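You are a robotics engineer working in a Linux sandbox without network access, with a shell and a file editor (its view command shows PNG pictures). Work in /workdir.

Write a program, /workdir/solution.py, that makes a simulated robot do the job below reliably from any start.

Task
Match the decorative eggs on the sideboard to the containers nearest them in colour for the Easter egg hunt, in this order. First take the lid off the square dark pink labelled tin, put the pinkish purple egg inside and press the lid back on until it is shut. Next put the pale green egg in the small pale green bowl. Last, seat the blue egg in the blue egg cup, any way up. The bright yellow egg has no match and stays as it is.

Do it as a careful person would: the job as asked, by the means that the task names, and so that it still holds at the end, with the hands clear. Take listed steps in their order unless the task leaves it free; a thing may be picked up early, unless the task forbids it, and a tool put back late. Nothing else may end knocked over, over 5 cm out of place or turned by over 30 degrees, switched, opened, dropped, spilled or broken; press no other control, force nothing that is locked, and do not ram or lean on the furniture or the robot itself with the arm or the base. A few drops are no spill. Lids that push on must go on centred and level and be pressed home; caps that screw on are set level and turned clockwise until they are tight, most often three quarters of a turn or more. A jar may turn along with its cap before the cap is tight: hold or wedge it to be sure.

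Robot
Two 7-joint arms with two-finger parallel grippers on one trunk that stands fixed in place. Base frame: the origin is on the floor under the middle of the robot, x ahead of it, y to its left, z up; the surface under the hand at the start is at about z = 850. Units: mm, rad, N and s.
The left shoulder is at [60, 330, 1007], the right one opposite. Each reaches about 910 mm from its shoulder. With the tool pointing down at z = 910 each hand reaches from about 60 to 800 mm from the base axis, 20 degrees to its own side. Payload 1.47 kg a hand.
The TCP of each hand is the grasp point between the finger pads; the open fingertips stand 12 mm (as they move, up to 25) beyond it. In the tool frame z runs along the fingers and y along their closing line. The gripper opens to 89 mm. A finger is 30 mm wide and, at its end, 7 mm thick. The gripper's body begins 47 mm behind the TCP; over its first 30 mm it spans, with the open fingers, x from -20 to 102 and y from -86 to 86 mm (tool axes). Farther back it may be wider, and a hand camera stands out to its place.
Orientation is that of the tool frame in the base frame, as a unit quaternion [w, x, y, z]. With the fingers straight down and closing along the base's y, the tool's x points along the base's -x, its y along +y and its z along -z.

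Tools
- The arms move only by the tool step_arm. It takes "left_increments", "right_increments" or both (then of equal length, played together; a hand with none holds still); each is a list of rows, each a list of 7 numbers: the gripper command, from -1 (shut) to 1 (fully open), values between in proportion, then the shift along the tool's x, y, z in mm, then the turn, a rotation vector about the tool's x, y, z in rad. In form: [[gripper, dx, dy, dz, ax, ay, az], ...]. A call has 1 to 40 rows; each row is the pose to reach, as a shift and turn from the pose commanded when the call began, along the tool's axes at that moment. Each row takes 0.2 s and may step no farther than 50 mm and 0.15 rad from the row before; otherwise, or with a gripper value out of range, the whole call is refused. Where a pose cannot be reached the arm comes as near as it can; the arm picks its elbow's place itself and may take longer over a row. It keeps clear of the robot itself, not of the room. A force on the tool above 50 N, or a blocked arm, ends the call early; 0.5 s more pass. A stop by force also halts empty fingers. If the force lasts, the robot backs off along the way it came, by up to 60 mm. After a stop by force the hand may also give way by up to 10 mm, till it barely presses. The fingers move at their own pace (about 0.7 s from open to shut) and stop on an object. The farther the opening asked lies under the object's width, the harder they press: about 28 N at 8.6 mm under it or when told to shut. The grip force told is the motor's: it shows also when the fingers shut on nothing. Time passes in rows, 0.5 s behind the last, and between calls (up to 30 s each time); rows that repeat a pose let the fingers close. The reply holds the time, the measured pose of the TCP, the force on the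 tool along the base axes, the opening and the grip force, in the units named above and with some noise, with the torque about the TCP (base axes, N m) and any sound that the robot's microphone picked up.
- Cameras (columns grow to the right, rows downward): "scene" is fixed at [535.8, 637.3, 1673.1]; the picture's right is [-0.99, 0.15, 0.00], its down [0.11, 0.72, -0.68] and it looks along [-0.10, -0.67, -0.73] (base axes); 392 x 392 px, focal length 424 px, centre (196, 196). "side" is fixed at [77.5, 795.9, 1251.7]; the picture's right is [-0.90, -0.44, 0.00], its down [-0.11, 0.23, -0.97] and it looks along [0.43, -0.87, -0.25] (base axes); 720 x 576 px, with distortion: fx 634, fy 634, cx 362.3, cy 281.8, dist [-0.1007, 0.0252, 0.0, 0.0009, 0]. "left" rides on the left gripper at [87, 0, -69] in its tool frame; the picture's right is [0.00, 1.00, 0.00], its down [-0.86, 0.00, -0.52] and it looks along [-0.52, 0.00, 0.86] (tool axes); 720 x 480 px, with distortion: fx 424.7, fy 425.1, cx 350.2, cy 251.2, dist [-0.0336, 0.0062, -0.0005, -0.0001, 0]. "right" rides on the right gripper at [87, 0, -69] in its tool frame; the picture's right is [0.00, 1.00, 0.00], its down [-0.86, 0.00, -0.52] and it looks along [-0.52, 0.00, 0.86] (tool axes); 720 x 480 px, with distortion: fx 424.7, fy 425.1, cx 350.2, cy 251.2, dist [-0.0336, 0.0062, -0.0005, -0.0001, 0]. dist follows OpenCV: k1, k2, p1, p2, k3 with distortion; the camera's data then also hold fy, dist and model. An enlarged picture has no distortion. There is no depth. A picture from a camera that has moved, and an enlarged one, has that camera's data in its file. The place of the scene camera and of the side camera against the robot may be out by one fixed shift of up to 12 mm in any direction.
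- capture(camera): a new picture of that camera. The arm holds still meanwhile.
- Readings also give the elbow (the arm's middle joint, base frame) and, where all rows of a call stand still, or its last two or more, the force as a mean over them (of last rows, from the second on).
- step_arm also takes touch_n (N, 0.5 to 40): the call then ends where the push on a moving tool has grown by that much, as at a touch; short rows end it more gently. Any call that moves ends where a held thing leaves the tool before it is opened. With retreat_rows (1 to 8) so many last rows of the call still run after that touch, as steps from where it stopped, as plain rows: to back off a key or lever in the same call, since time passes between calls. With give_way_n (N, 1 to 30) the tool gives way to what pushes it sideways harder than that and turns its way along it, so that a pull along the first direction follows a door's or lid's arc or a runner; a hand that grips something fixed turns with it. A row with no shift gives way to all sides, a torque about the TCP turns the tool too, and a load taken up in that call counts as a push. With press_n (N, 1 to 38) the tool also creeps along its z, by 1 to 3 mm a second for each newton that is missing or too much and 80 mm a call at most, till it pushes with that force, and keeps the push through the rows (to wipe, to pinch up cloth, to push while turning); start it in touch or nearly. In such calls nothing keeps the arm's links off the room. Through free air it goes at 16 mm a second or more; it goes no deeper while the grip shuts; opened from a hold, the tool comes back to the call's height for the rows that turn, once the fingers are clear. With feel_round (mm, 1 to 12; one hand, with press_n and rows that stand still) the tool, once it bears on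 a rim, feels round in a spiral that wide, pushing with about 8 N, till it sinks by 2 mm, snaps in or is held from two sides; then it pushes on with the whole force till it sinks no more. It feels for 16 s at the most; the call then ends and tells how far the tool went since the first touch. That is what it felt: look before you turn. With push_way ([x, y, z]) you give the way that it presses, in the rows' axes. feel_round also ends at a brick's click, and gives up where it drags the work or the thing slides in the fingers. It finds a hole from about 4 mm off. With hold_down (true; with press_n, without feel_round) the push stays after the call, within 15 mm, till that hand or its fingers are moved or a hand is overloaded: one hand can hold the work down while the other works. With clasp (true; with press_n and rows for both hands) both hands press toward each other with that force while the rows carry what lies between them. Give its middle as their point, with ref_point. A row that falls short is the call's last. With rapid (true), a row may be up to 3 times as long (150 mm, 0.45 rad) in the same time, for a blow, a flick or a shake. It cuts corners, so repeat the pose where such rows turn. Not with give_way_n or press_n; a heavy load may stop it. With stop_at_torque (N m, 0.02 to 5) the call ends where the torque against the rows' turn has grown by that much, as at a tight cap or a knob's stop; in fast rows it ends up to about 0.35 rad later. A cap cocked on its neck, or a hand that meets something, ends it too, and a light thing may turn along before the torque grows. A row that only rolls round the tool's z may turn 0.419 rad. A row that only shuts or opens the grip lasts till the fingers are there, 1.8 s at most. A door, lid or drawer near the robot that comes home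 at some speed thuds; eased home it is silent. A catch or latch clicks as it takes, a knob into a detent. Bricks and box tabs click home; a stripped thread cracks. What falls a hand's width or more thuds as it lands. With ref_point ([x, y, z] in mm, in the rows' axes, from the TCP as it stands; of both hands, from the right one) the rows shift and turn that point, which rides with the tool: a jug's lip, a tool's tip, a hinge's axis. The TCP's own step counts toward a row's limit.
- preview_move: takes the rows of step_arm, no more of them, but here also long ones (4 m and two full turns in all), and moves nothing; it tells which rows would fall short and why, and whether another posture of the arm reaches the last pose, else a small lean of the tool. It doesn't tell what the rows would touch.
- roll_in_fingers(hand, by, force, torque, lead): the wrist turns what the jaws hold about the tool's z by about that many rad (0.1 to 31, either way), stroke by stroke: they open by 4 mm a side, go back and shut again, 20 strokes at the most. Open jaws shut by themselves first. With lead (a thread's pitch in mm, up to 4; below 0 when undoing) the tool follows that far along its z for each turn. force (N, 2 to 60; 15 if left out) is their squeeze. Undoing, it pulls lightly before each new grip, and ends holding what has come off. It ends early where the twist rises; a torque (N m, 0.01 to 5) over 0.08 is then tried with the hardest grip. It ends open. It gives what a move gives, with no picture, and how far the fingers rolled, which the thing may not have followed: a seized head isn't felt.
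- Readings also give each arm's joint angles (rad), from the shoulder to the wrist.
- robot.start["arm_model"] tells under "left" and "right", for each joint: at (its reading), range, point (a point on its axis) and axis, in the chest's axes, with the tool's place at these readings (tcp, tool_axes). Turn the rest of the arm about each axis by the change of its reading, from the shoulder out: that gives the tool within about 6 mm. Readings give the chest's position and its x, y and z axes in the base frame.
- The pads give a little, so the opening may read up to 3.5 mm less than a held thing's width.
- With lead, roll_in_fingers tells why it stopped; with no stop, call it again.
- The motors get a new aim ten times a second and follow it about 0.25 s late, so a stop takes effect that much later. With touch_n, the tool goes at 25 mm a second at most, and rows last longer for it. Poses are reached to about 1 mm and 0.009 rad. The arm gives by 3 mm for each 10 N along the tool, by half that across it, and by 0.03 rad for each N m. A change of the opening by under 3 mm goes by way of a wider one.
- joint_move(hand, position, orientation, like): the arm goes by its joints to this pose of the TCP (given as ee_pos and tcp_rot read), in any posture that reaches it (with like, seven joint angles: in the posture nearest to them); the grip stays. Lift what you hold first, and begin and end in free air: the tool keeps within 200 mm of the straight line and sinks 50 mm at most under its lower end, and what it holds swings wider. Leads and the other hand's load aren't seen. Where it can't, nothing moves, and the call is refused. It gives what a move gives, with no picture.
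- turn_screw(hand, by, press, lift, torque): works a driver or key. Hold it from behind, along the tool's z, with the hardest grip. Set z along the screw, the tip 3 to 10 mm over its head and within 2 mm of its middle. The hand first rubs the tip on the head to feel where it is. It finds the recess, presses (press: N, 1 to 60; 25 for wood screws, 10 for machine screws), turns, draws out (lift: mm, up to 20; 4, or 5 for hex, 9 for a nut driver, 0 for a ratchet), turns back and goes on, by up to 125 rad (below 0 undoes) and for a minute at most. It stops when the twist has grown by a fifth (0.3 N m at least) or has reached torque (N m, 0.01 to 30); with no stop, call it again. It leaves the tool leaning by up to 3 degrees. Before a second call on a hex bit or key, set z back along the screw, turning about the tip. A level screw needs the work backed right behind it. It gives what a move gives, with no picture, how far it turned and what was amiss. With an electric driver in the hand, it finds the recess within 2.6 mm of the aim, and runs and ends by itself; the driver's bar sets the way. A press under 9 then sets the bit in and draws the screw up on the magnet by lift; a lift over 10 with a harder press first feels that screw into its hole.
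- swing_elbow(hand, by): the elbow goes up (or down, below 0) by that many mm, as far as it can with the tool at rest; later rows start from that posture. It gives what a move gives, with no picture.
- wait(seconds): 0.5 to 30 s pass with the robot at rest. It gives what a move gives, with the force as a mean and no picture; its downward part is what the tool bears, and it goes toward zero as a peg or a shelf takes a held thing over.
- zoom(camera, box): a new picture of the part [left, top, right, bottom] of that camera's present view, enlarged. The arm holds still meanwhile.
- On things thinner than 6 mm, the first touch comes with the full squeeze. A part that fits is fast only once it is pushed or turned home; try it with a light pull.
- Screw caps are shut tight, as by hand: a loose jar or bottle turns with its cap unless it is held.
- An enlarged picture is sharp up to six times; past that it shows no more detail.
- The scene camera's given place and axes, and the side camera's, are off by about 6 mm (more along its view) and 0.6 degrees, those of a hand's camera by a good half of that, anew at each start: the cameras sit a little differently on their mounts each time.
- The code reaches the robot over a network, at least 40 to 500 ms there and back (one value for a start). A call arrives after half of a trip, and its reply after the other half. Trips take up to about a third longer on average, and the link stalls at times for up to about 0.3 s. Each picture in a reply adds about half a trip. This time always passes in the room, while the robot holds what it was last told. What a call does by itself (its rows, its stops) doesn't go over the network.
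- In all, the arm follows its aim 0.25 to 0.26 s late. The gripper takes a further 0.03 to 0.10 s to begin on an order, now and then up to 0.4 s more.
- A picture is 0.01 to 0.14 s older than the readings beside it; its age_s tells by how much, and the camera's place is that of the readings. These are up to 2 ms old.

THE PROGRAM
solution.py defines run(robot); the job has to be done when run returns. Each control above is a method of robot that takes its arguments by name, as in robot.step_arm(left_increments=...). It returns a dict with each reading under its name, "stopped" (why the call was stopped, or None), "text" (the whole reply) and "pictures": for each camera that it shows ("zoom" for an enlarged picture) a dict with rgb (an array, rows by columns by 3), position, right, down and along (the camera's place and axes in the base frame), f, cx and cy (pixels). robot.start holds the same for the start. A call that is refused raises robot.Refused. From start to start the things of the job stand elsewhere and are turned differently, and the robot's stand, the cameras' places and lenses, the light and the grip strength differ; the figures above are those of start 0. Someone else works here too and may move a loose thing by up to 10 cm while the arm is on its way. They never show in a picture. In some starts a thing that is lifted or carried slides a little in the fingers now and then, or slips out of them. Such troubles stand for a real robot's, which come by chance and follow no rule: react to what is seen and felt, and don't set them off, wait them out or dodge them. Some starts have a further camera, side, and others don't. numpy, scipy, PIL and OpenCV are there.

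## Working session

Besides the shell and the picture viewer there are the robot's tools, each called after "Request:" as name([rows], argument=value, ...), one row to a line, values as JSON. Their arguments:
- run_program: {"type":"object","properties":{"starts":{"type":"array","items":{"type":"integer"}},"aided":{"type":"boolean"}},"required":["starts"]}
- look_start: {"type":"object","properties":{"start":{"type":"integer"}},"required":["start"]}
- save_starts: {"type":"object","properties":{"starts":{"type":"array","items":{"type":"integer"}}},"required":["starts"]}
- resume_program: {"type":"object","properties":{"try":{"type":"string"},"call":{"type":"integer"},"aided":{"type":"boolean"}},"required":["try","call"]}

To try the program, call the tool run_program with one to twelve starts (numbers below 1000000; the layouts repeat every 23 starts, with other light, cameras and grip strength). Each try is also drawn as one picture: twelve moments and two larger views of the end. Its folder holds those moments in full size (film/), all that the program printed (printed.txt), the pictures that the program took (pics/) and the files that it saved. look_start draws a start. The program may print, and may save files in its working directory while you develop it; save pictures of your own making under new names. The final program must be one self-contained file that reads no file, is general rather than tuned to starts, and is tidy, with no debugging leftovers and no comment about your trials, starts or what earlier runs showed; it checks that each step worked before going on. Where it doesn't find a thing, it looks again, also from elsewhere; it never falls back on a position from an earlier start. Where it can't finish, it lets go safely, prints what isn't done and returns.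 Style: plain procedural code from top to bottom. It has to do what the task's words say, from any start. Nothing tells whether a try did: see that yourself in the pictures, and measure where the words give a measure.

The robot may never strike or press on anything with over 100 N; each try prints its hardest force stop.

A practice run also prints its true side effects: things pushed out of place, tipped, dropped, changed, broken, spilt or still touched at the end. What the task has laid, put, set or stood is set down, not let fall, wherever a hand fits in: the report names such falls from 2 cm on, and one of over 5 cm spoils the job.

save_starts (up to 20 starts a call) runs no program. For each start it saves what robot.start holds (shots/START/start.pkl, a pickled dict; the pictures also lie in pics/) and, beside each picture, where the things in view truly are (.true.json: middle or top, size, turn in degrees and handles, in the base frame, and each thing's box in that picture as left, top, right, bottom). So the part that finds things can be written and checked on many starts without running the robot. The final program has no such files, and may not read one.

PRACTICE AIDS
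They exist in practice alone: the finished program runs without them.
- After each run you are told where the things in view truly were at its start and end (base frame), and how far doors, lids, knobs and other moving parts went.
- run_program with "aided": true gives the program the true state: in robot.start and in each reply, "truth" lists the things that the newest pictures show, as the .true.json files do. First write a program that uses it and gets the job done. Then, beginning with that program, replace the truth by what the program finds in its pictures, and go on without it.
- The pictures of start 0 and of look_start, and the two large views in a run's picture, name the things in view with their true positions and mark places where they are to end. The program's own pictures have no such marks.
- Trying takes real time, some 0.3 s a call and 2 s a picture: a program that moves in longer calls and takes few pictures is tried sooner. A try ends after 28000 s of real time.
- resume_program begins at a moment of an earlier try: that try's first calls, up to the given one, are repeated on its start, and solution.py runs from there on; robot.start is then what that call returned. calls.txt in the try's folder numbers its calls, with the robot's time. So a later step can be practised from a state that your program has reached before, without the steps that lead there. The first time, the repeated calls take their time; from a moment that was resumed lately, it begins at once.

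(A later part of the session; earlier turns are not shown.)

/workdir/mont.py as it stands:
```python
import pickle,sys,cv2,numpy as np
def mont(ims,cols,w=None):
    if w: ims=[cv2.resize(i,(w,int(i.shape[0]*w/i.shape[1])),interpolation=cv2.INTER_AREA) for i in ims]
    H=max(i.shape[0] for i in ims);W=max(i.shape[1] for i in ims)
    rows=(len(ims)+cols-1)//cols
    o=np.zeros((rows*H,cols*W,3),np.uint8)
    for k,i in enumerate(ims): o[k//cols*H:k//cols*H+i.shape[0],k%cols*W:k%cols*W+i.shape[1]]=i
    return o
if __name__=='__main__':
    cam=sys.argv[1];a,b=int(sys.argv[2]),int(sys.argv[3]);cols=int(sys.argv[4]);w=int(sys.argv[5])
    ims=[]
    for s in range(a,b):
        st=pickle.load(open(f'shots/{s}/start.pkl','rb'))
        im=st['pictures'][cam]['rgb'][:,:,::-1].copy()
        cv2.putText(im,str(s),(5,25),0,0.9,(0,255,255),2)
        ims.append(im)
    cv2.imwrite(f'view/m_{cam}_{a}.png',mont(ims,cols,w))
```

View /workdir/view/m_scene_0.png

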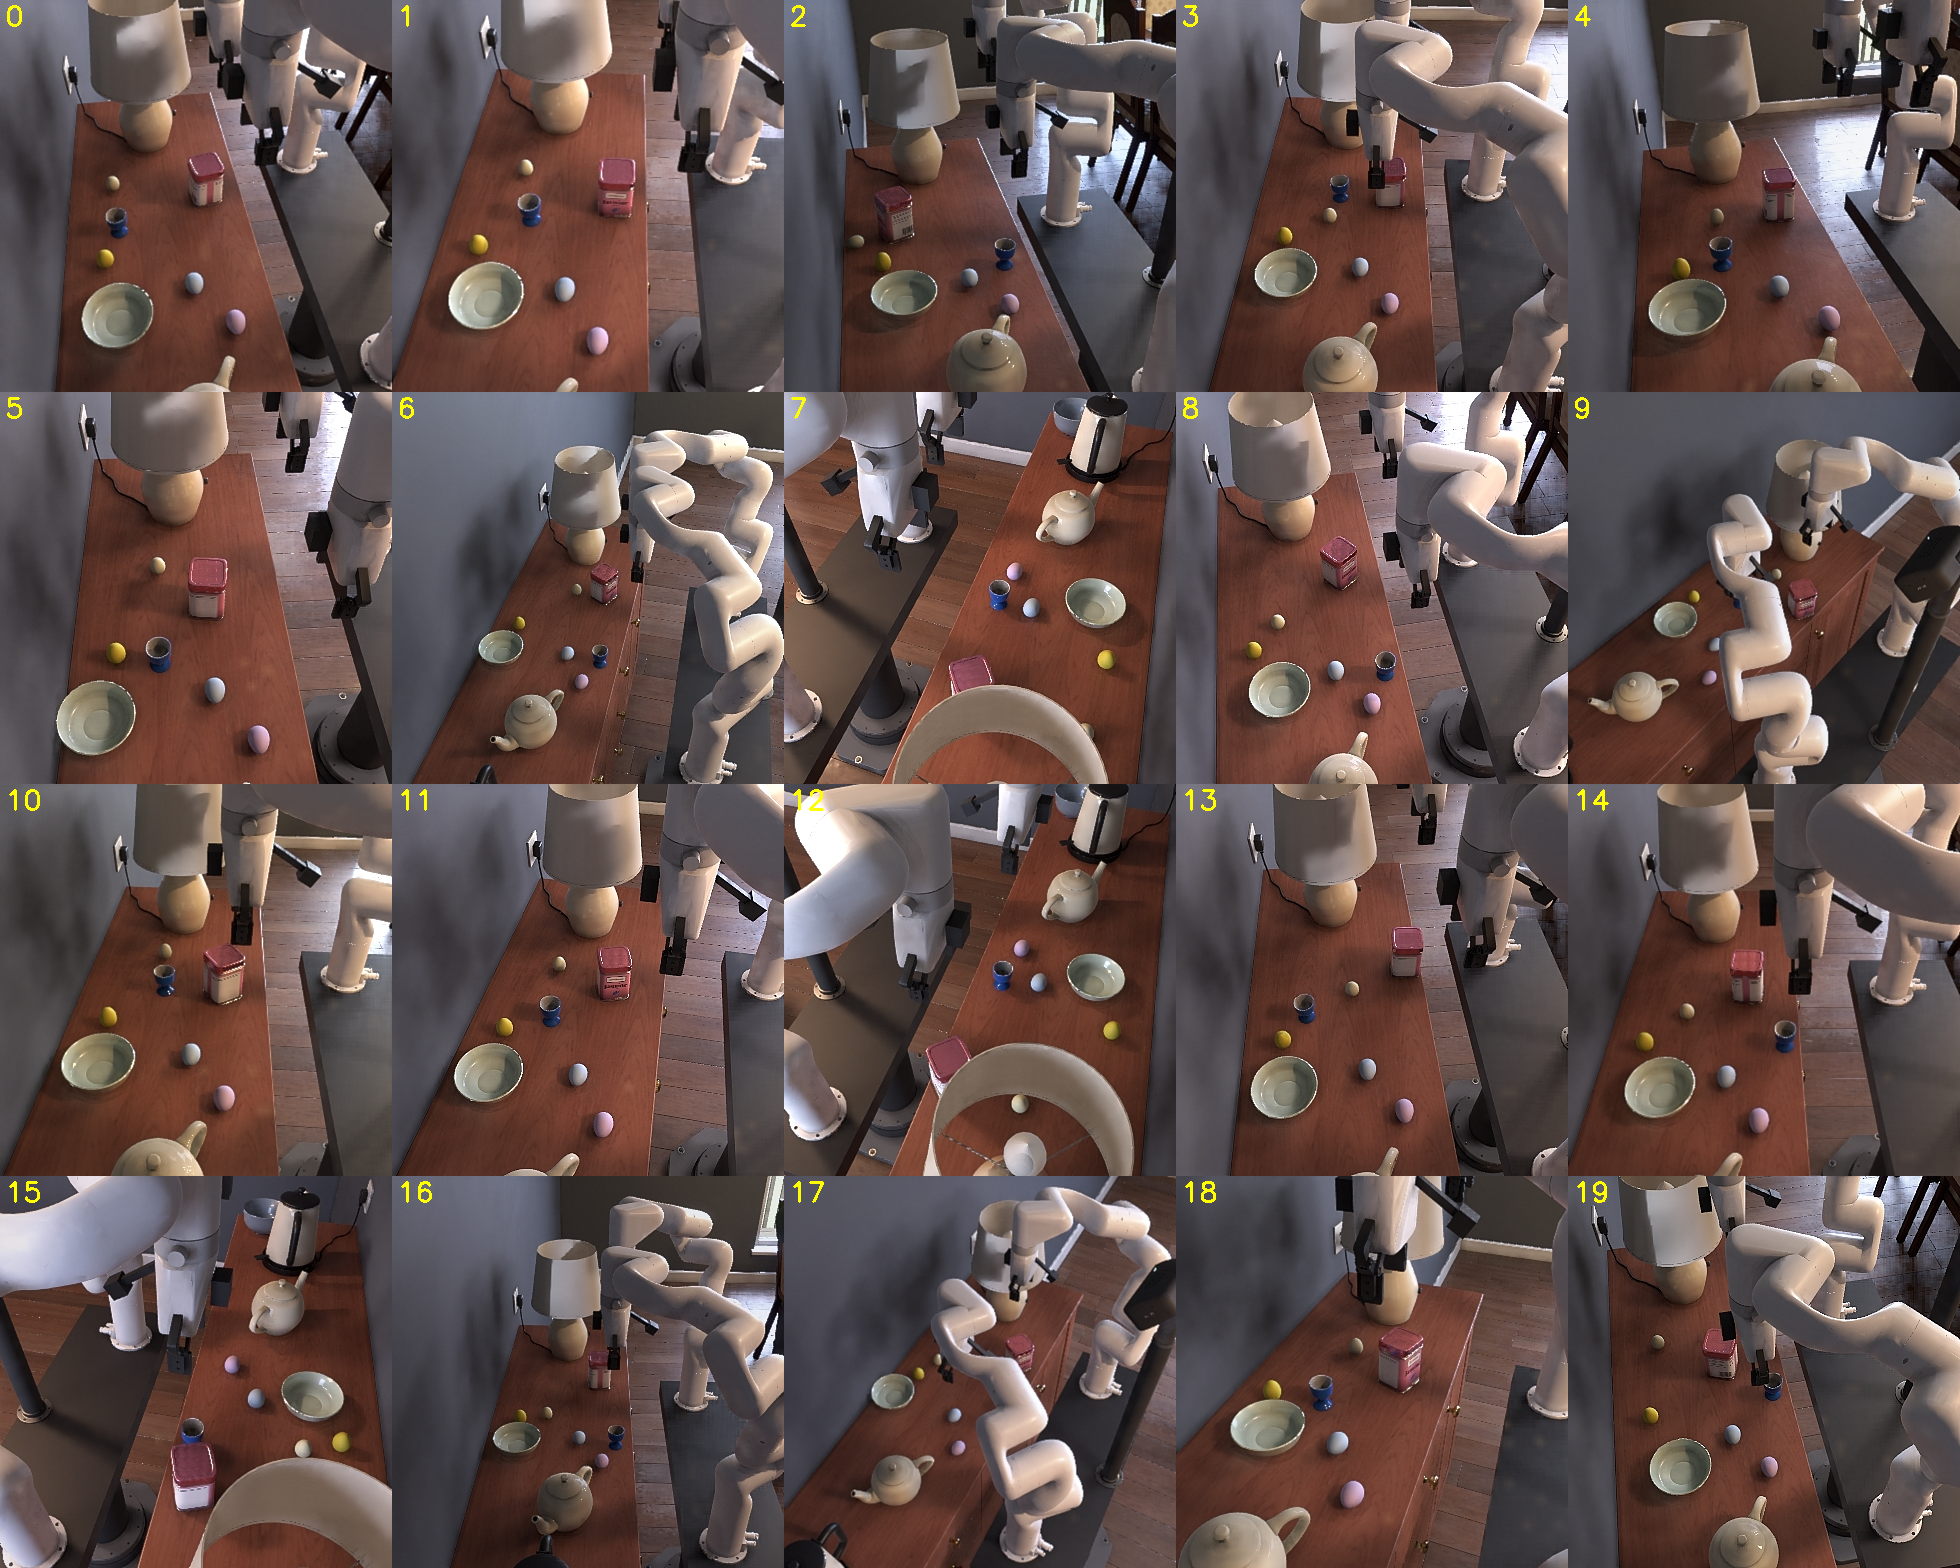

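View /workdir/view/m_left_0.png

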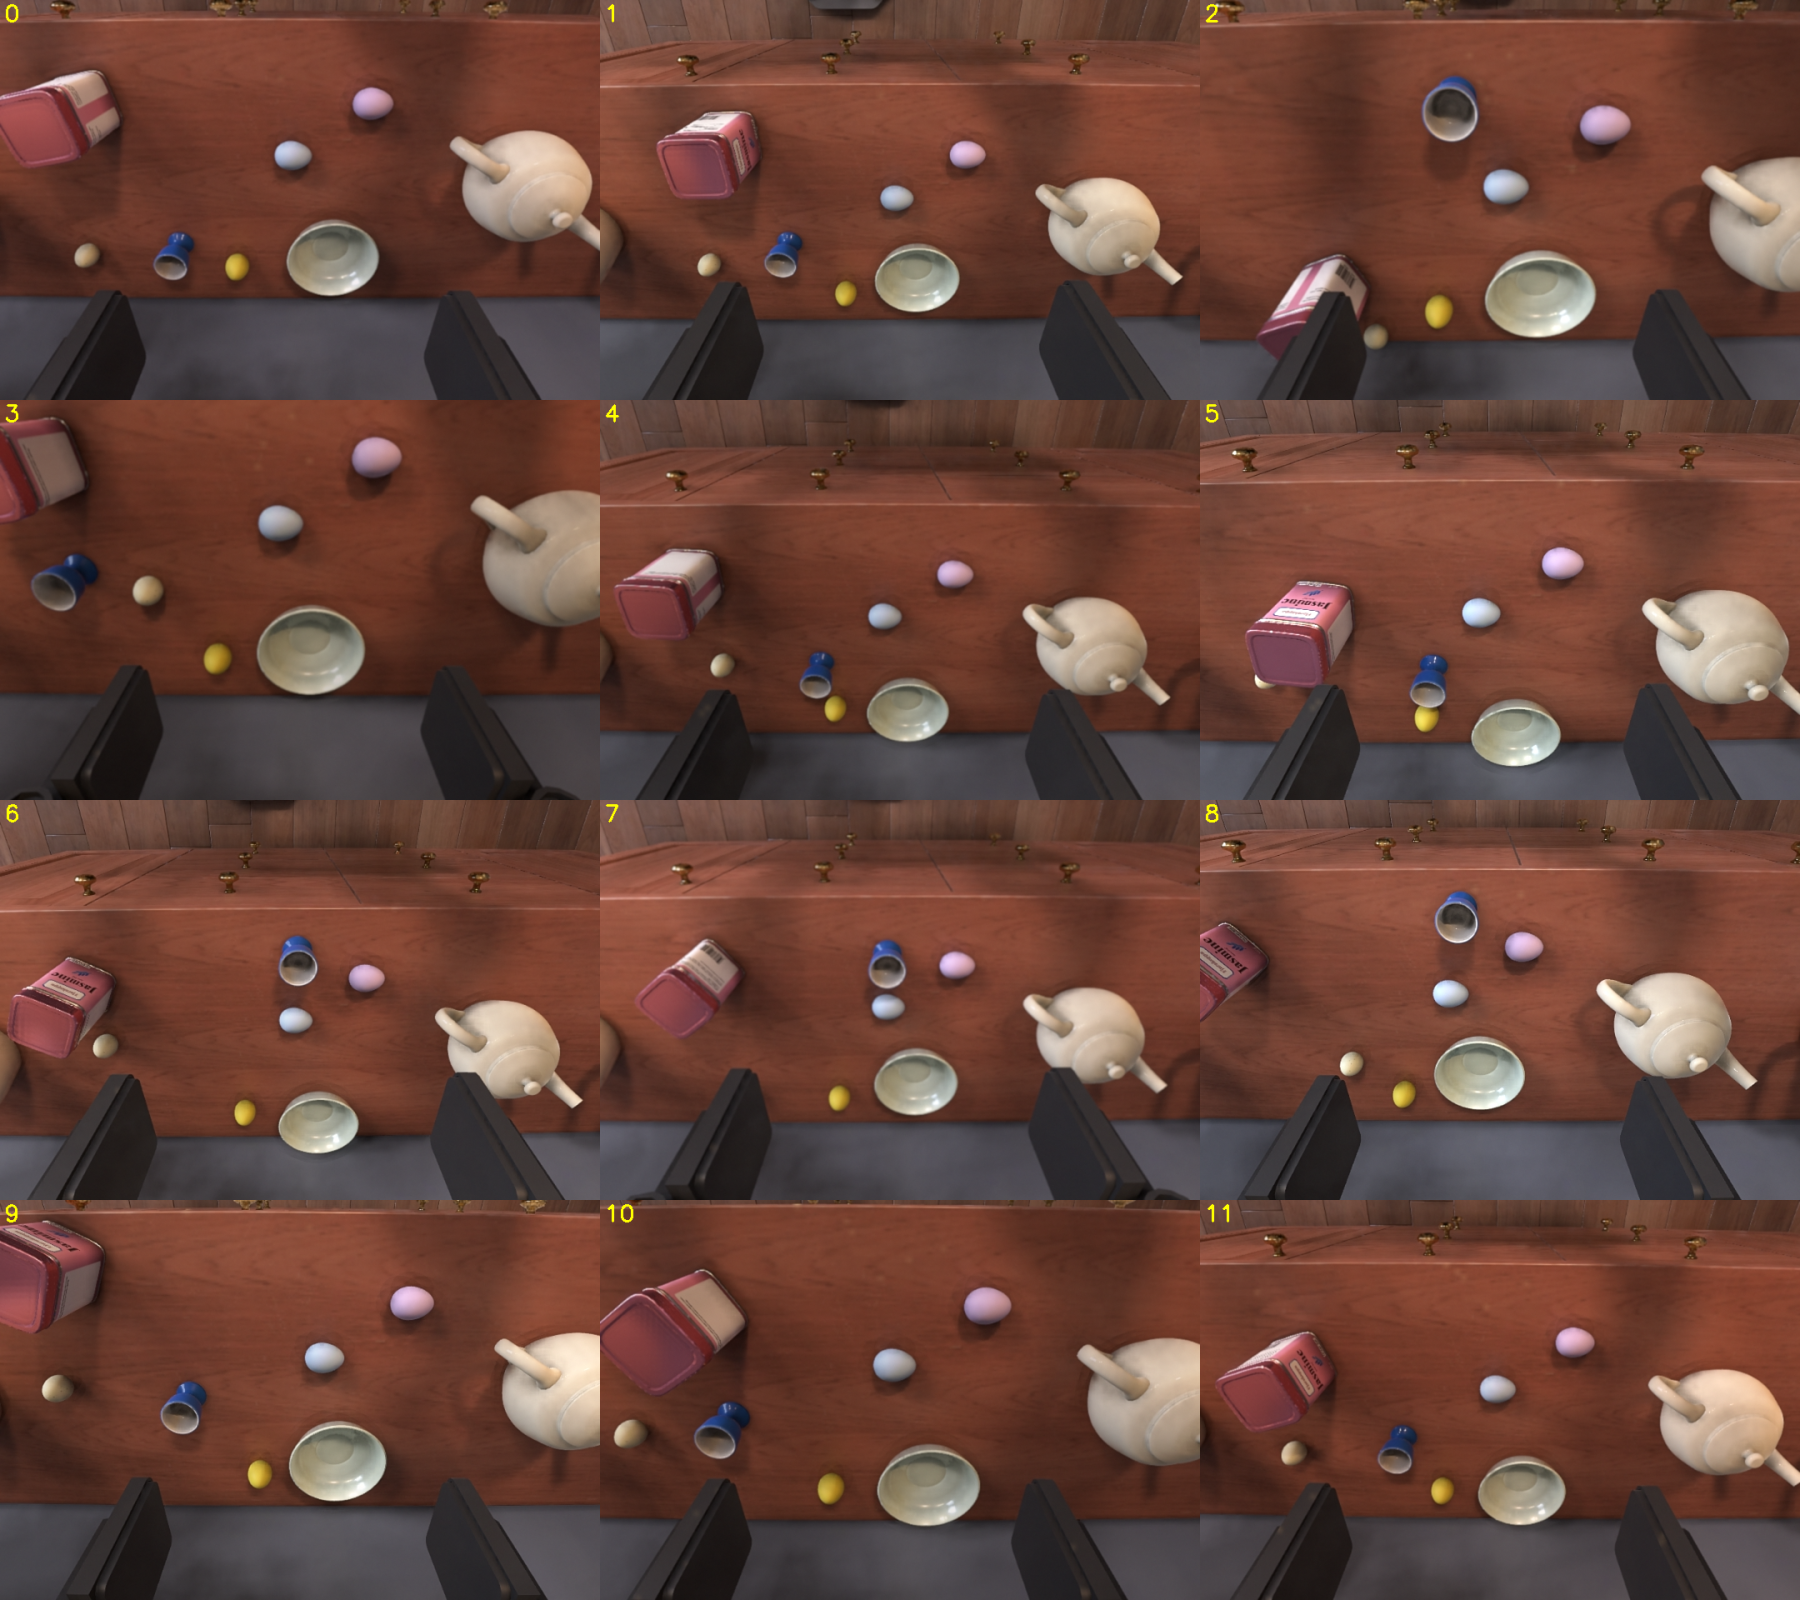

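View /workdir/view/m_right_0.png

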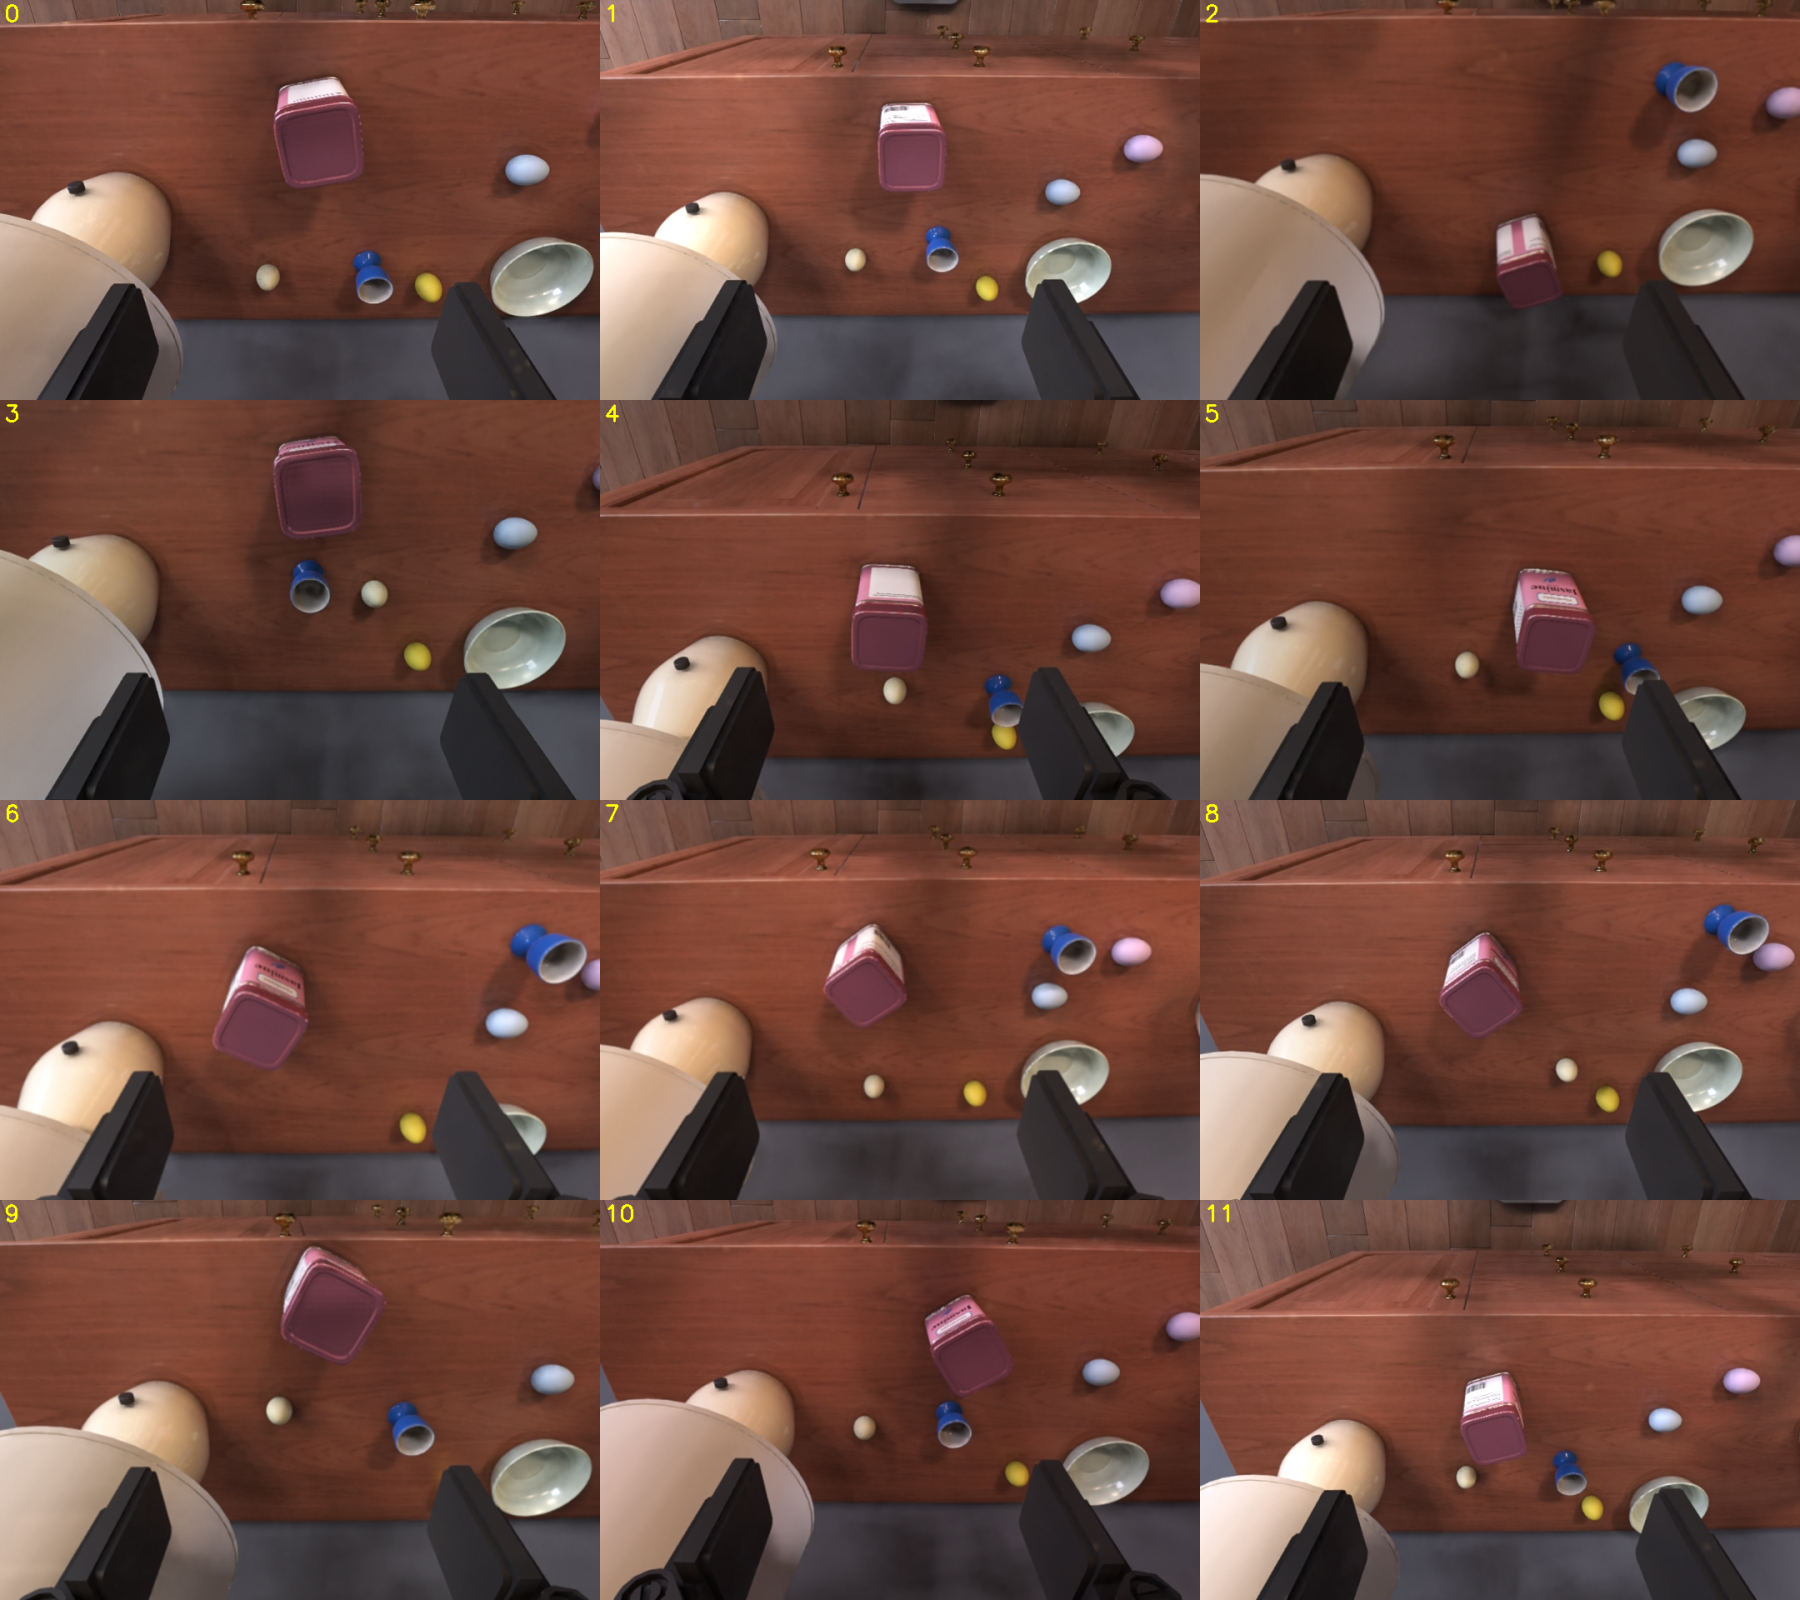

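View /workdir/view/m_side_0.png

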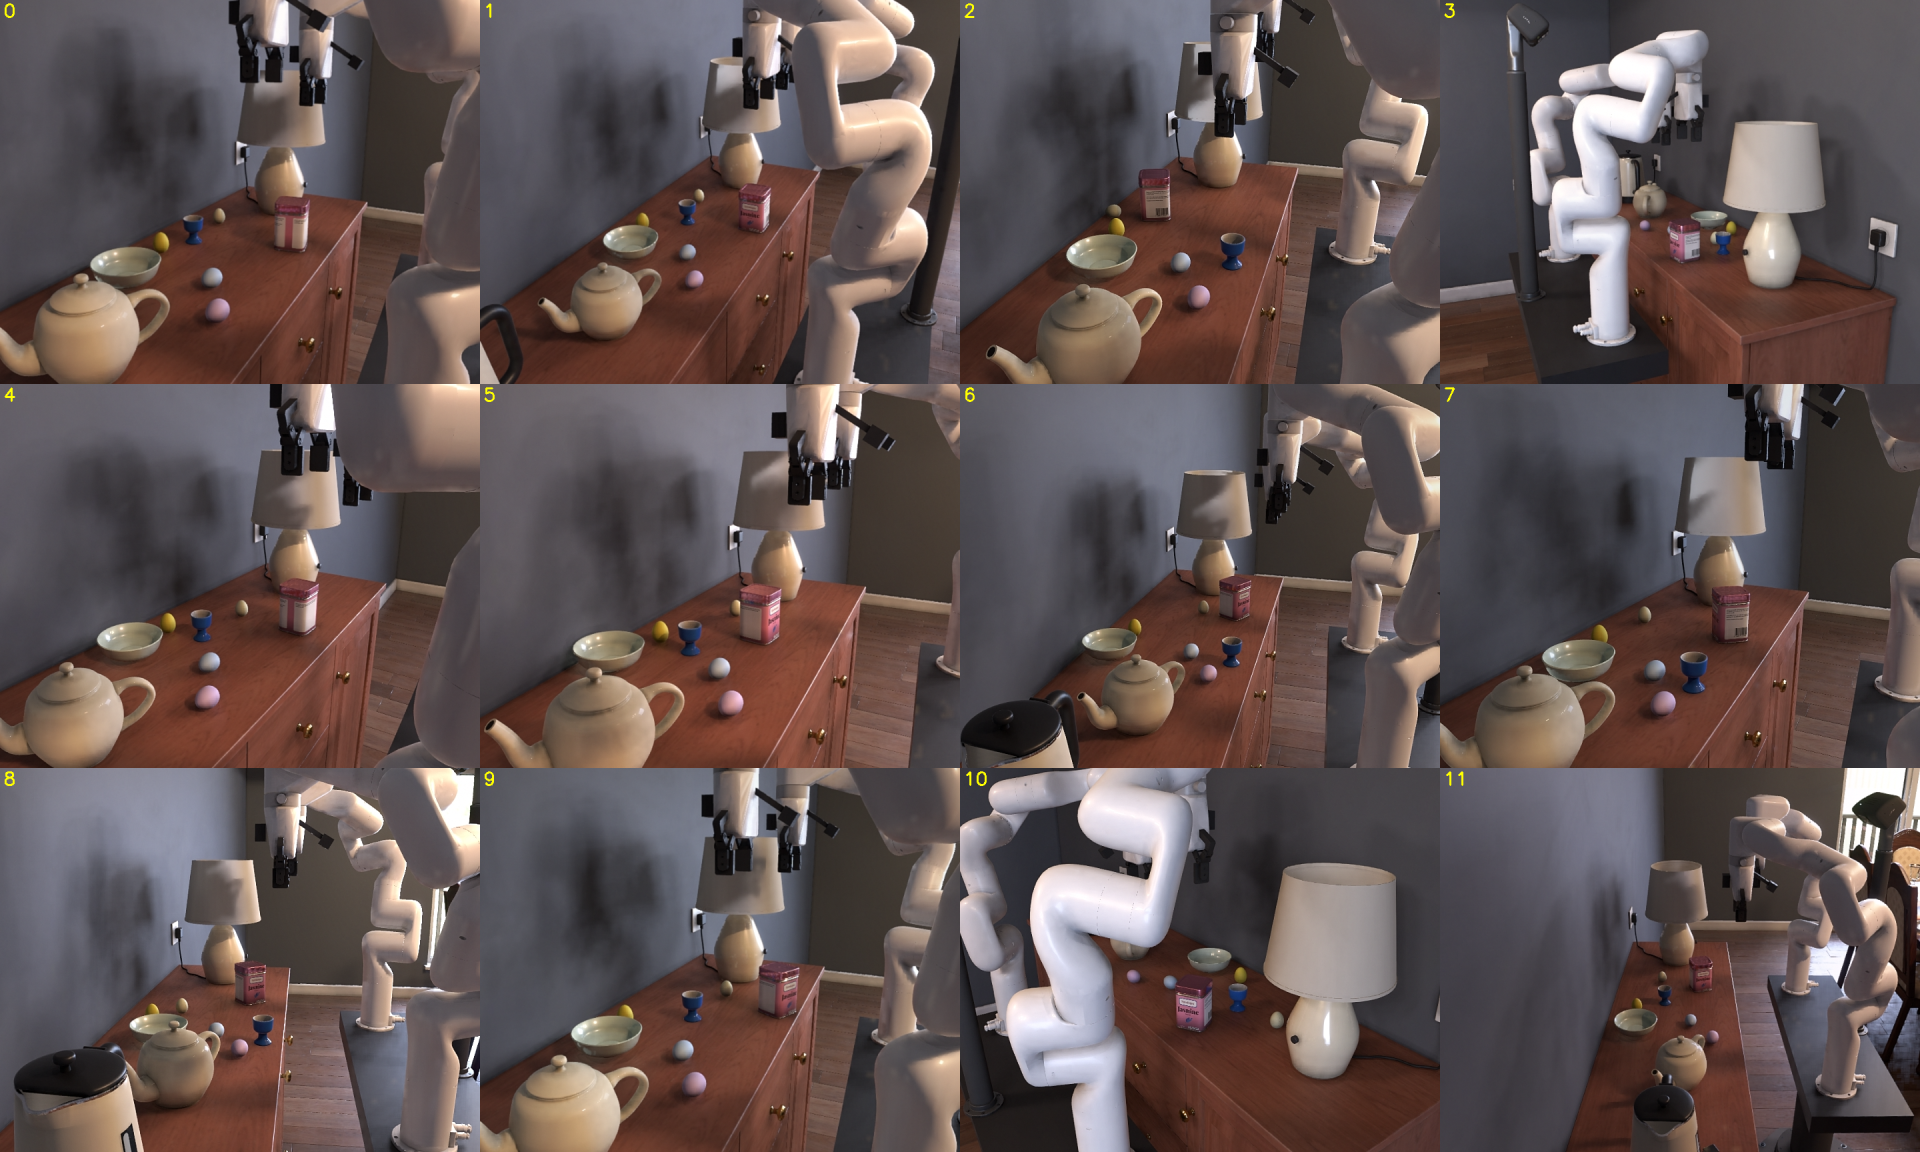

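```bash
cd /workdir; cat > dev_base.py <<'E'
import numpy as np, cv2, pickle, time
from scipy.spatial.transform import Rotation as Rot
np.set_printoptions(precision=2, suppress=True, linewidth=160)
class S: pass
def init(robot):
    S.robot=robot; S.last=robot.start
    S.grip={h:min(1,robot.start[h+'_gripper_width']/44.5-1) for h in('left','right')}
def pose(h):
    q=S.last[h+'_tcp_rot']
    return np.array(S.last[h+'_ee_pos'],float),Rot.from_quat([q[1],q[2],q[3],q[0]]).as_matrix()
def down(yaw=0,tilt=0,az=0):
    R=Rot.from_euler('z',yaw,degrees=True).as_matrix()@np.diag([-1.,1,-1])
    a=np.radians(az)
    return Rot.from_rotvec(np.radians(tilt)*np.array([np.sin(a),-np.cos(a),0])).as_matrix()@R
def rep(h,tag=''):
    r=S.last
    print(tag,h,'t',r['clock'],'p',r[h+'_ee_pos'],'F',r[h+'_contact_force'],'T',r[h+'_ft_torque'],'w',r[h+'_gripper_width'],'gf',r[h+'_grasp_force'],'stop',r['stopped'],[l for l in r['text'].split('\n') if not l.startswith(('left_','right_','clock','chest'))],list(r.get('pictures',{})))
def go(h,p=None,R=None,w=None,step=30,rstep=0.12,hold=0,tag='',**kw):
    p0,R0=pose(h)
    p=p0 if p is None else np.array(p,float); R=R0 if R is None else R
    if w is not None: S.grip[h]=float(np.clip(w/44.5-1,-1,1))
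    d=R0.T@(p-p0); rv=Rot.from_matrix(R0.T@R).as_rotvec()
    n=int(max(1,np.ceil(np.linalg.norm(d)/step),np.ceil(np.linalg.norm(rv)/rstep)))
    n=min(n,40-hold)
    rows=[[S.grip[h],*(d*k/n),*(rv*k/n)] for k in range(1,n+1)]
    rows+=[rows[-1]]*hold
    S.last=S.robot.step_arm(**{h+'_increments':[[float(x) for x in r] for r in rows]},**kw)
    rep(h,tag)
    return S.last
def grip(h,w,n=3,tag='grip',**kw):
    S.grip[h]=float(np.clip(w/44.5-1,-1,1))
    S.last=S.robot.step_arm(**{h+'_increments':[[S.grip[h],0,0,0,0,0,0]]*n},**kw)
    rep(h,tag)
def cap(c):
    S.last=S.robot.capture(camera=c); return S.last['pictures'][c]
def truth(name,r=None):
    return [t for t in (r or S.robot.start)['truth'] if t['name']==name]
E
cat > exp.py <<'E'
def run(robot):
    init(robot)
    import os,sys
    print(robot.start['truth'])
    lid=np.array([396,-119,957.]);yaw=10
    go('right',lid+[0,0,120],down(yaw))
    print(S.last['text'],S.last.keys())
    r=robot.capture(camera='right');print(r.keys(),r['text'])
    go('right',lid+[0,0,40],down(yaw))
    cap('right')
    go('right',lid+[0,0,8],down(yaw),step=8,touch_n=5)
    cap('right')
    grip('right',0)
    cap('right')
    robot.zoom(camera='side',box=[360,180,520,400])
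    for k in range(8):
        go('right',pose('right')[0]+[0,0,3],hold=2)
    go('right',pose('right')[0]+[0,0,20],hold=2,step=5)
    robot.zoom(camera='side',box=[360,180,520,400])
    cap('right')
    print(S.last['truth'])
E
cat dev_base.py exp.py > solution.py
```

```text
(no output)
```

Request:
run_program(starts=[0], aided=true)

```text
start 0: the program crashed; ended at 4 s after 4 calls; force stops 0; side effects: none; picture: runs/003_start0/film.png
truly, at the start (base frame, mm): tea tin middle [396.0, -119.0, 906.0], turned 10.0 degrees; decorative egg middle [393.0, 250.0, 868.0], turned 180.0 degrees; decorative egg middle [633.0, -181.0, 872.0], turned 47.0 degrees; small bowl middle [625.0, 211.0, 873.0], turned -97.0 degrees; decorative egg middle [463.0, 150.0, 868.0], turned 180.0 degrees; egg cup middle [622.0, -32.0, 881.0], turned -142.0 degrees; lid middle [396.0, -119.0, 957.0], turned 10.0 degrees; table lamp switch middle [444.0, -370.0, 942.0], slid to -0.0 (shut 0.0, open 2.0); table lamp middle [528.0, -370.0, 1060.0], turned -90.0 degrees; teapot lid middle [486.0, 447.0, 979.0], turned -120.0 degrees
truly, at the end (base frame, mm): tea tin middle [396.0, -119.0, 906.0], turned 10.0 degrees; decorative egg middle [393.0, 250.0, 868.0], turned 180.0 degrees; decorative egg middle [633.0, -181.0, 872.0], turned 47.0 degrees; small bowl middle [625.0, 211.0, 873.0], turned -97.0 degrees; decorative egg middle [463.0, 150.0, 868.0], turned 180.0 degrees; egg cup middle [622.0, -32.0, 881.0], turned -142.0 degrees; lid middle [396.0, -119.0, 957.0], turned 10.0 degrees; table lamp switch middle [444.0, -370.0, 942.0], slid to -0.0 (shut 0.0, open 2.0); table lamp middle [528.0, -370.0, 1060.0], turned -90.0 degrees; decorative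 egg middle [653.0, 60.0, 875.0], turned 180.0 degrees; top right sideboard drawer middle [455.0, 40.0, 669.0], slid to 0.0 (shut 0.0, open 338.0); teapot lid middle [486.0, 447.0, 979.0], turned -120.0 degrees
truly, parts that move: table lamp switch slides from 0 (shut) to 2 (open) mm: -0 at the start, -0 to -0 on the way, -0 at the end; top right sideboard drawer slides from 0 (shut) to 338 (open) mm: 0 at the start, 0 to 0 on the way, 0 at the end
oot_top_z': [850.0, 1270.0], 'handles': [[528.0, -370.0, 1067.0]]}, {'name': 'teapot lid', 'centre': [486.0, 447.0, 979.0], 'size': [86.0, 86.0, 40.0], 'yaw': -120.0, 'tilt': 0, 'foot_top_z': [959.0, 999.0], 'handles': [[486.0, 447.0, 995.0]]}]
 right t 1.8 p [395.7, -119.4, 1077.1] F [-0.4, 0.1, -0.8] T [0.01, -0.01, -0.01] w 88.3 gf 0.0 stop None ["right joints allow a turn about the tool's z of: [5.934, -1.396]"] []
clock: 1.8
left_ee_pos: [363.6, 145.1, 1254.8]
left_tcp_rot: [0.0, 0.001, 1.0, 0.0]
left_contact_force: [-0.2, 0.2, 0.5]
left_ft_torque: [0.02, -0.01, 0.0]
left_gripper_width: 88.8
left_grasp_force: 0.1
left_joint angles: [0.808, -0.22, -0.202, 1.412, -0.047, 1.944, -2.548]
left_elbow: [56.4, 349.0, 1307.1]
right_ee_pos: [395.7, -119.4, 1077.1]
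right_tcp_rot: [0.0, -0.088, 0.996, 0.002]
right_contact_force: [-0.4, 0.1, -0.8]
right_ft_torque: [0.01, -0.01, -0.01]
right_gripper_width: 88.3
right_grasp_force: 0.0
right_joint angles: [1.147, -0.323, -0.492, 2.011, -0.15, 1.419, -2.62]
right_elbow: [61.2, -385.0, 1301.8]
right joints allow a turn about the tool's z of: [5.934, -1.396]
chest position: [0.1, -0.3, 1007.0]
chest axes: [[1.0, 0.0, 0.0], [0.0, 1.0, 0.0001], [0.0, -0.0001, 1.0]] dict_keys(['stopped', 'text', 'clock', 'left_ee_pos', 'left_tcp_rot', 'left_contact_force', 'left_ft_torque', 'left_gripper_width', 'left_grasp_force', 'left_joint angles', 'left_elbow', 'right_ee_pos', 'right_tcp_rot', 'right_contact_force', 'right_ft_torque', 'right_gripper_width', 'right_grasp_force', 'right_joint angles', 'right_elbow', "right joints allow a turn about the tool's z of", 'chest position', 'chest axes', 'truth', 'pictures'])
dict_keys(['stopped', 'text', 'taken', 'truth', 'pictures']) taken
 right t 3.6 p [396.9, -118.9, 997.1] F [-0.3, 0.2, 0.7] T [-0.01, -0.01, 0.01] w 88.3 gf 0.1 stop None ["right joints allow a turn about the tool's z of: [5.76, -1.222]"] []
Traceback (most recent call last):
  File "solution.py", line 48, in run
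    go('right',lid+[0,0,8],down(yaw),step=8,touch_n=5)
    ~~^^^^^^^^^^^^^^^^^^^^^^^^^^^^^^^^^^^^^^^^^^^^^^^^
  File "solution.py", line 19, in go
    p0,R0=pose(h)
          ~~~~^^^
  File "solution.py", line 9, in pose
    q=S.last[h+'_tcp_rot']
      ~~~~~~^^^^^^^^^^^^^^
KeyError: 'right_tcp_rot'
```

```bash
cd /workdir; python3 - <<'E'
s=open('dev_base.py').read()
s=s.replace("S.last=S.robot.capture(camera=c); return S.last['pictures'][c]","S.pic=S.robot.capture(camera=c); return S.pic['pictures'][c]")
s=s.replace("('left_','right_','clock','chest'))],list(r.get('pictures',{})))","('left','right','clock','chest'))])")
open('dev_base.py','w').write(s)
s=open('exp.py').read()
s=s.replace("    print(robot.start['truth'])\n","").replace("    print(S.last['text'],S.last.keys())\n","").replace("print(S.last['truth'])","print(truth('lid',S.pic),truth('tea tin',S.pic))")
open('exp.py','w').write(s)
E
cat dev_base.py exp.py > solution.py; ls runs/003_start0 runs/003_start0/*
```

```text
runs/003_start0/calls.txt
runs/003_start0/film.png
runs/003_start0/printed.txt
runs/003_start0/solution.py

runs/003_start0:
calls.txt
film
film.png
pics
printed.txt
solution.py

runs/003_start0/film:
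00_0s.png
01_0s.png
02_0s.png
03_0s.png
04_0s.png
05_0s.png
06_4s.png
07_4s.png
08_4s.png
09_4s.png
10_4s.png
11_4s.png

runs/003_start0/pics:
000_left.json
000_left.png
000_right.json
000_right.png
000_scene.json
000_scene.png
000_side.json
000_side.png
002_right.json
002_right.png
004_right.json
004_right.png
```

Request:
run_program(starts=[0], aided=true)

```text
start 0: the program ran to its end; ended at 23 s after 20 calls; force stops 0; side effects: tea tin was pushed out of place; tea tin/cap is still touched; picture: runs/004_start0/film.png
truly, at the start (base frame, mm): tea tin middle [396.0, -119.0, 906.0], turned 10.0 degrees; decorative egg middle [393.0, 250.0, 868.0], turned 180.0 degrees; decorative egg middle [633.0, -181.0, 872.0], turned 47.0 degrees; small bowl middle [625.0, 211.0, 873.0], turned -97.0 degrees; decorative egg middle [463.0, 150.0, 868.0], turned 180.0 degrees; egg cup middle [622.0, -32.0, 881.0], turned -142.0 degrees; lid middle [396.0, -119.0, 957.0], turned 10.0 degrees; table lamp switch middle [444.0, -370.0, 942.0], slid to -0.0 (shut 0.0, open 2.0); table lamp middle [528.0, -370.0, 1060.0], turned -90.0 degrees; teapot lid middle [486.0, 447.0, 979.0], turned -120.0 degrees
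truly, at the end (base frame, mm): tea tin middle [396.0, -119.0, 950.0], turned 10.0 degrees; decorative egg middle [393.0, 250.0, 868.0], turned 180.0 degrees; decorative egg middle [633.0, -181.0, 872.0], turned 47.0 degrees; small bowl middle [625.0, 211.0, 873.0], turned -97.0 degrees; decorative egg middle [463.0, 150.0, 868.0], turned 180.0 degrees; egg cup middle [622.0, -32.0, 881.0], turned -142.0 degrees; lid middle [396.0, -119.0, 1001.0], turned 10.0 degrees; table lamp switch middle [444.0, -370.0, 942.0], slid to -0.0 (shut 0.0, open 2.0); table lamp middle [528.0, -370.0, 1060.0], turned -90.0 degrees; decorative egg middle [653.0, 60.0, 875.0], turned 180.0 degrees; top right sideboard drawer middle [455.0, 40.0, 669.0], slid to 0.0 (shut 0.0, open 338.0); teapot lid middle [486.0, 447.0, 979.0], turned -120.0 degrees
truly, parts that move: table lamp switch slides from 0 (shut) to 2 (open) mm: -0 at the start, -0 to -0 on the way, -0 at the end; top right sideboard drawer slides from 0 (shut) to 338 (open) mm: 0 at the start, 0 to 0 on the way, 0 at the end
 right t 1.8 p [395.6, -119.1, 1077.1] F [-0.3, 0.4, -0.8] T [-0.01, 0.0, -0.01] w 88.3 gf 0.0 stop None []
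dict_keys(['stopped', 'text', 'taken', 'truth', 'pictures']) taken
 right t 3.5 p [397.9, -118.3, 996.8] F [-0.3, 0.2, 0.8] T [-0.01, -0.01, 0.01] w 88.3 gf 0.1 stop None []
 right t 6.1 p [394.9, -118.9, 964.5] F [0.0, 0.1, -0.2] T [-0.03, 0.0, -0.05] w 88.3 gf 0.1 stop None []
grip right t 8.6 p [394.7, -118.9, 965.0] F [-0.6, 0.5, 0.5] T [-0.01, 0.0, -0.01] w 81.3 gf 27.6 stop None []
 right t 10.8 p [394.5, -119.0, 966.3] F [0.8, -0.4, -1.6] T [0.01, 0.02, 0.03] w 81.3 gf 28.3 stop None []
 right t 12.1 p [394.7, -118.1, 970.6] F [-0.1, -0.8, -3.0] T [0.0, 0.02, 0.0] w 81.3 gf 28.1 stop None []
 right t 13.5 p [394.7, -118.2, 973.7] F [0.3, -0.2, -1.9] T [-0.02, -0.02, 0.02] w 81.3 gf 27.7 stop None []
 right t 14.9 p [394.6, -119.5, 976.8] F [0.0, -0.3, -2.7] T [0.01, 0.0, 0.03] w 81.3 gf 27.8 stop None []
 right t 16.2 p [394.5, -119.2, 980.2] F [-0.9, -0.1, -2.7] T [-0.04, 0.01, -0.01] w 81.3 gf 27.7 stop None []
 right t 17.6 p [394.6, -119.1, 982.9] F [0.1, 0.2, -3.2] T [0.02, 0.0, -0.01] w 81.3 gf 27.4 stop None []
 right t 19.0 p [394.5, -119.1, 986.2] F [-0.5, -0.1, -2.8] T [0.01, -0.03, -0.01] w 81.3 gf 27.5 stop None []
 right t 20.4 p [394.5, -119.3, 989.2] F [-0.1, 0.1, -2.4] T [0.0, -0.01, 0.01] w 81.3 gf 27.2 stop None []
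 right t 22.4 p [395.2, -118.8, 1008.9] F [-0.4, 0.8, -3.3] T [0.04, 0.01, -0.04] w 81.3 gf 27.9 stop None []
[{'name': 'lid', 'centre': [396.0, -119.0, 1001.0], 'size': [82.0, 82.0, 18.0], 'yaw': 10.0, 'tilt': 0, 'foot_top_z': [992.0, 1010.0]}] [{'name': 'tea tin', 'centre': [396.0, -119.0, 950.0], 'size': [74.0, 74.0, 113.0], 'yaw': 10.0, 'tilt': 0, 'foot_top_z': [894.0, 1007.0]}]
```

```bash
cd /workdir; ls runs/004_start0/pics; cat > mm.py <<'E'
import sys,cv2,glob
from mont import mont
# usage: mm.py out cols width files...
fs=[f for a in sys.argv[4:] for f in sorted(glob.glob(a))]
ims=[]
for f in fs:
    im=cv2.imread(f); cv2.putText(im,f.split('/')[-1][:-4],(5,22),0,0.7,(0,255,255),2); ims.append(im)
cv2.imwrite('view/'+sys.argv[1]+'.jpg',mont(ims,int(sys.argv[2]),int(sys.argv[3])),[1,90])
E
python3 mm.py a 3 600 'runs/004_start0/pics/00[1-9]*.png' 'runs/004_start0/pics/0[1-9]*.png'
```

```text
000_left.json
000_left.png
000_right.json
000_right.png
000_scene.json
000_scene.png
000_side.json
000_side.png
002_right.json
002_right.png
004_right.json
004_right.png
007_right.json
007_right.png
009_right.json
009_right.png
010_zoom.json
010_zoom.png
022_zoom.json
022_zoom.png
023_right.json
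023_right.png
```

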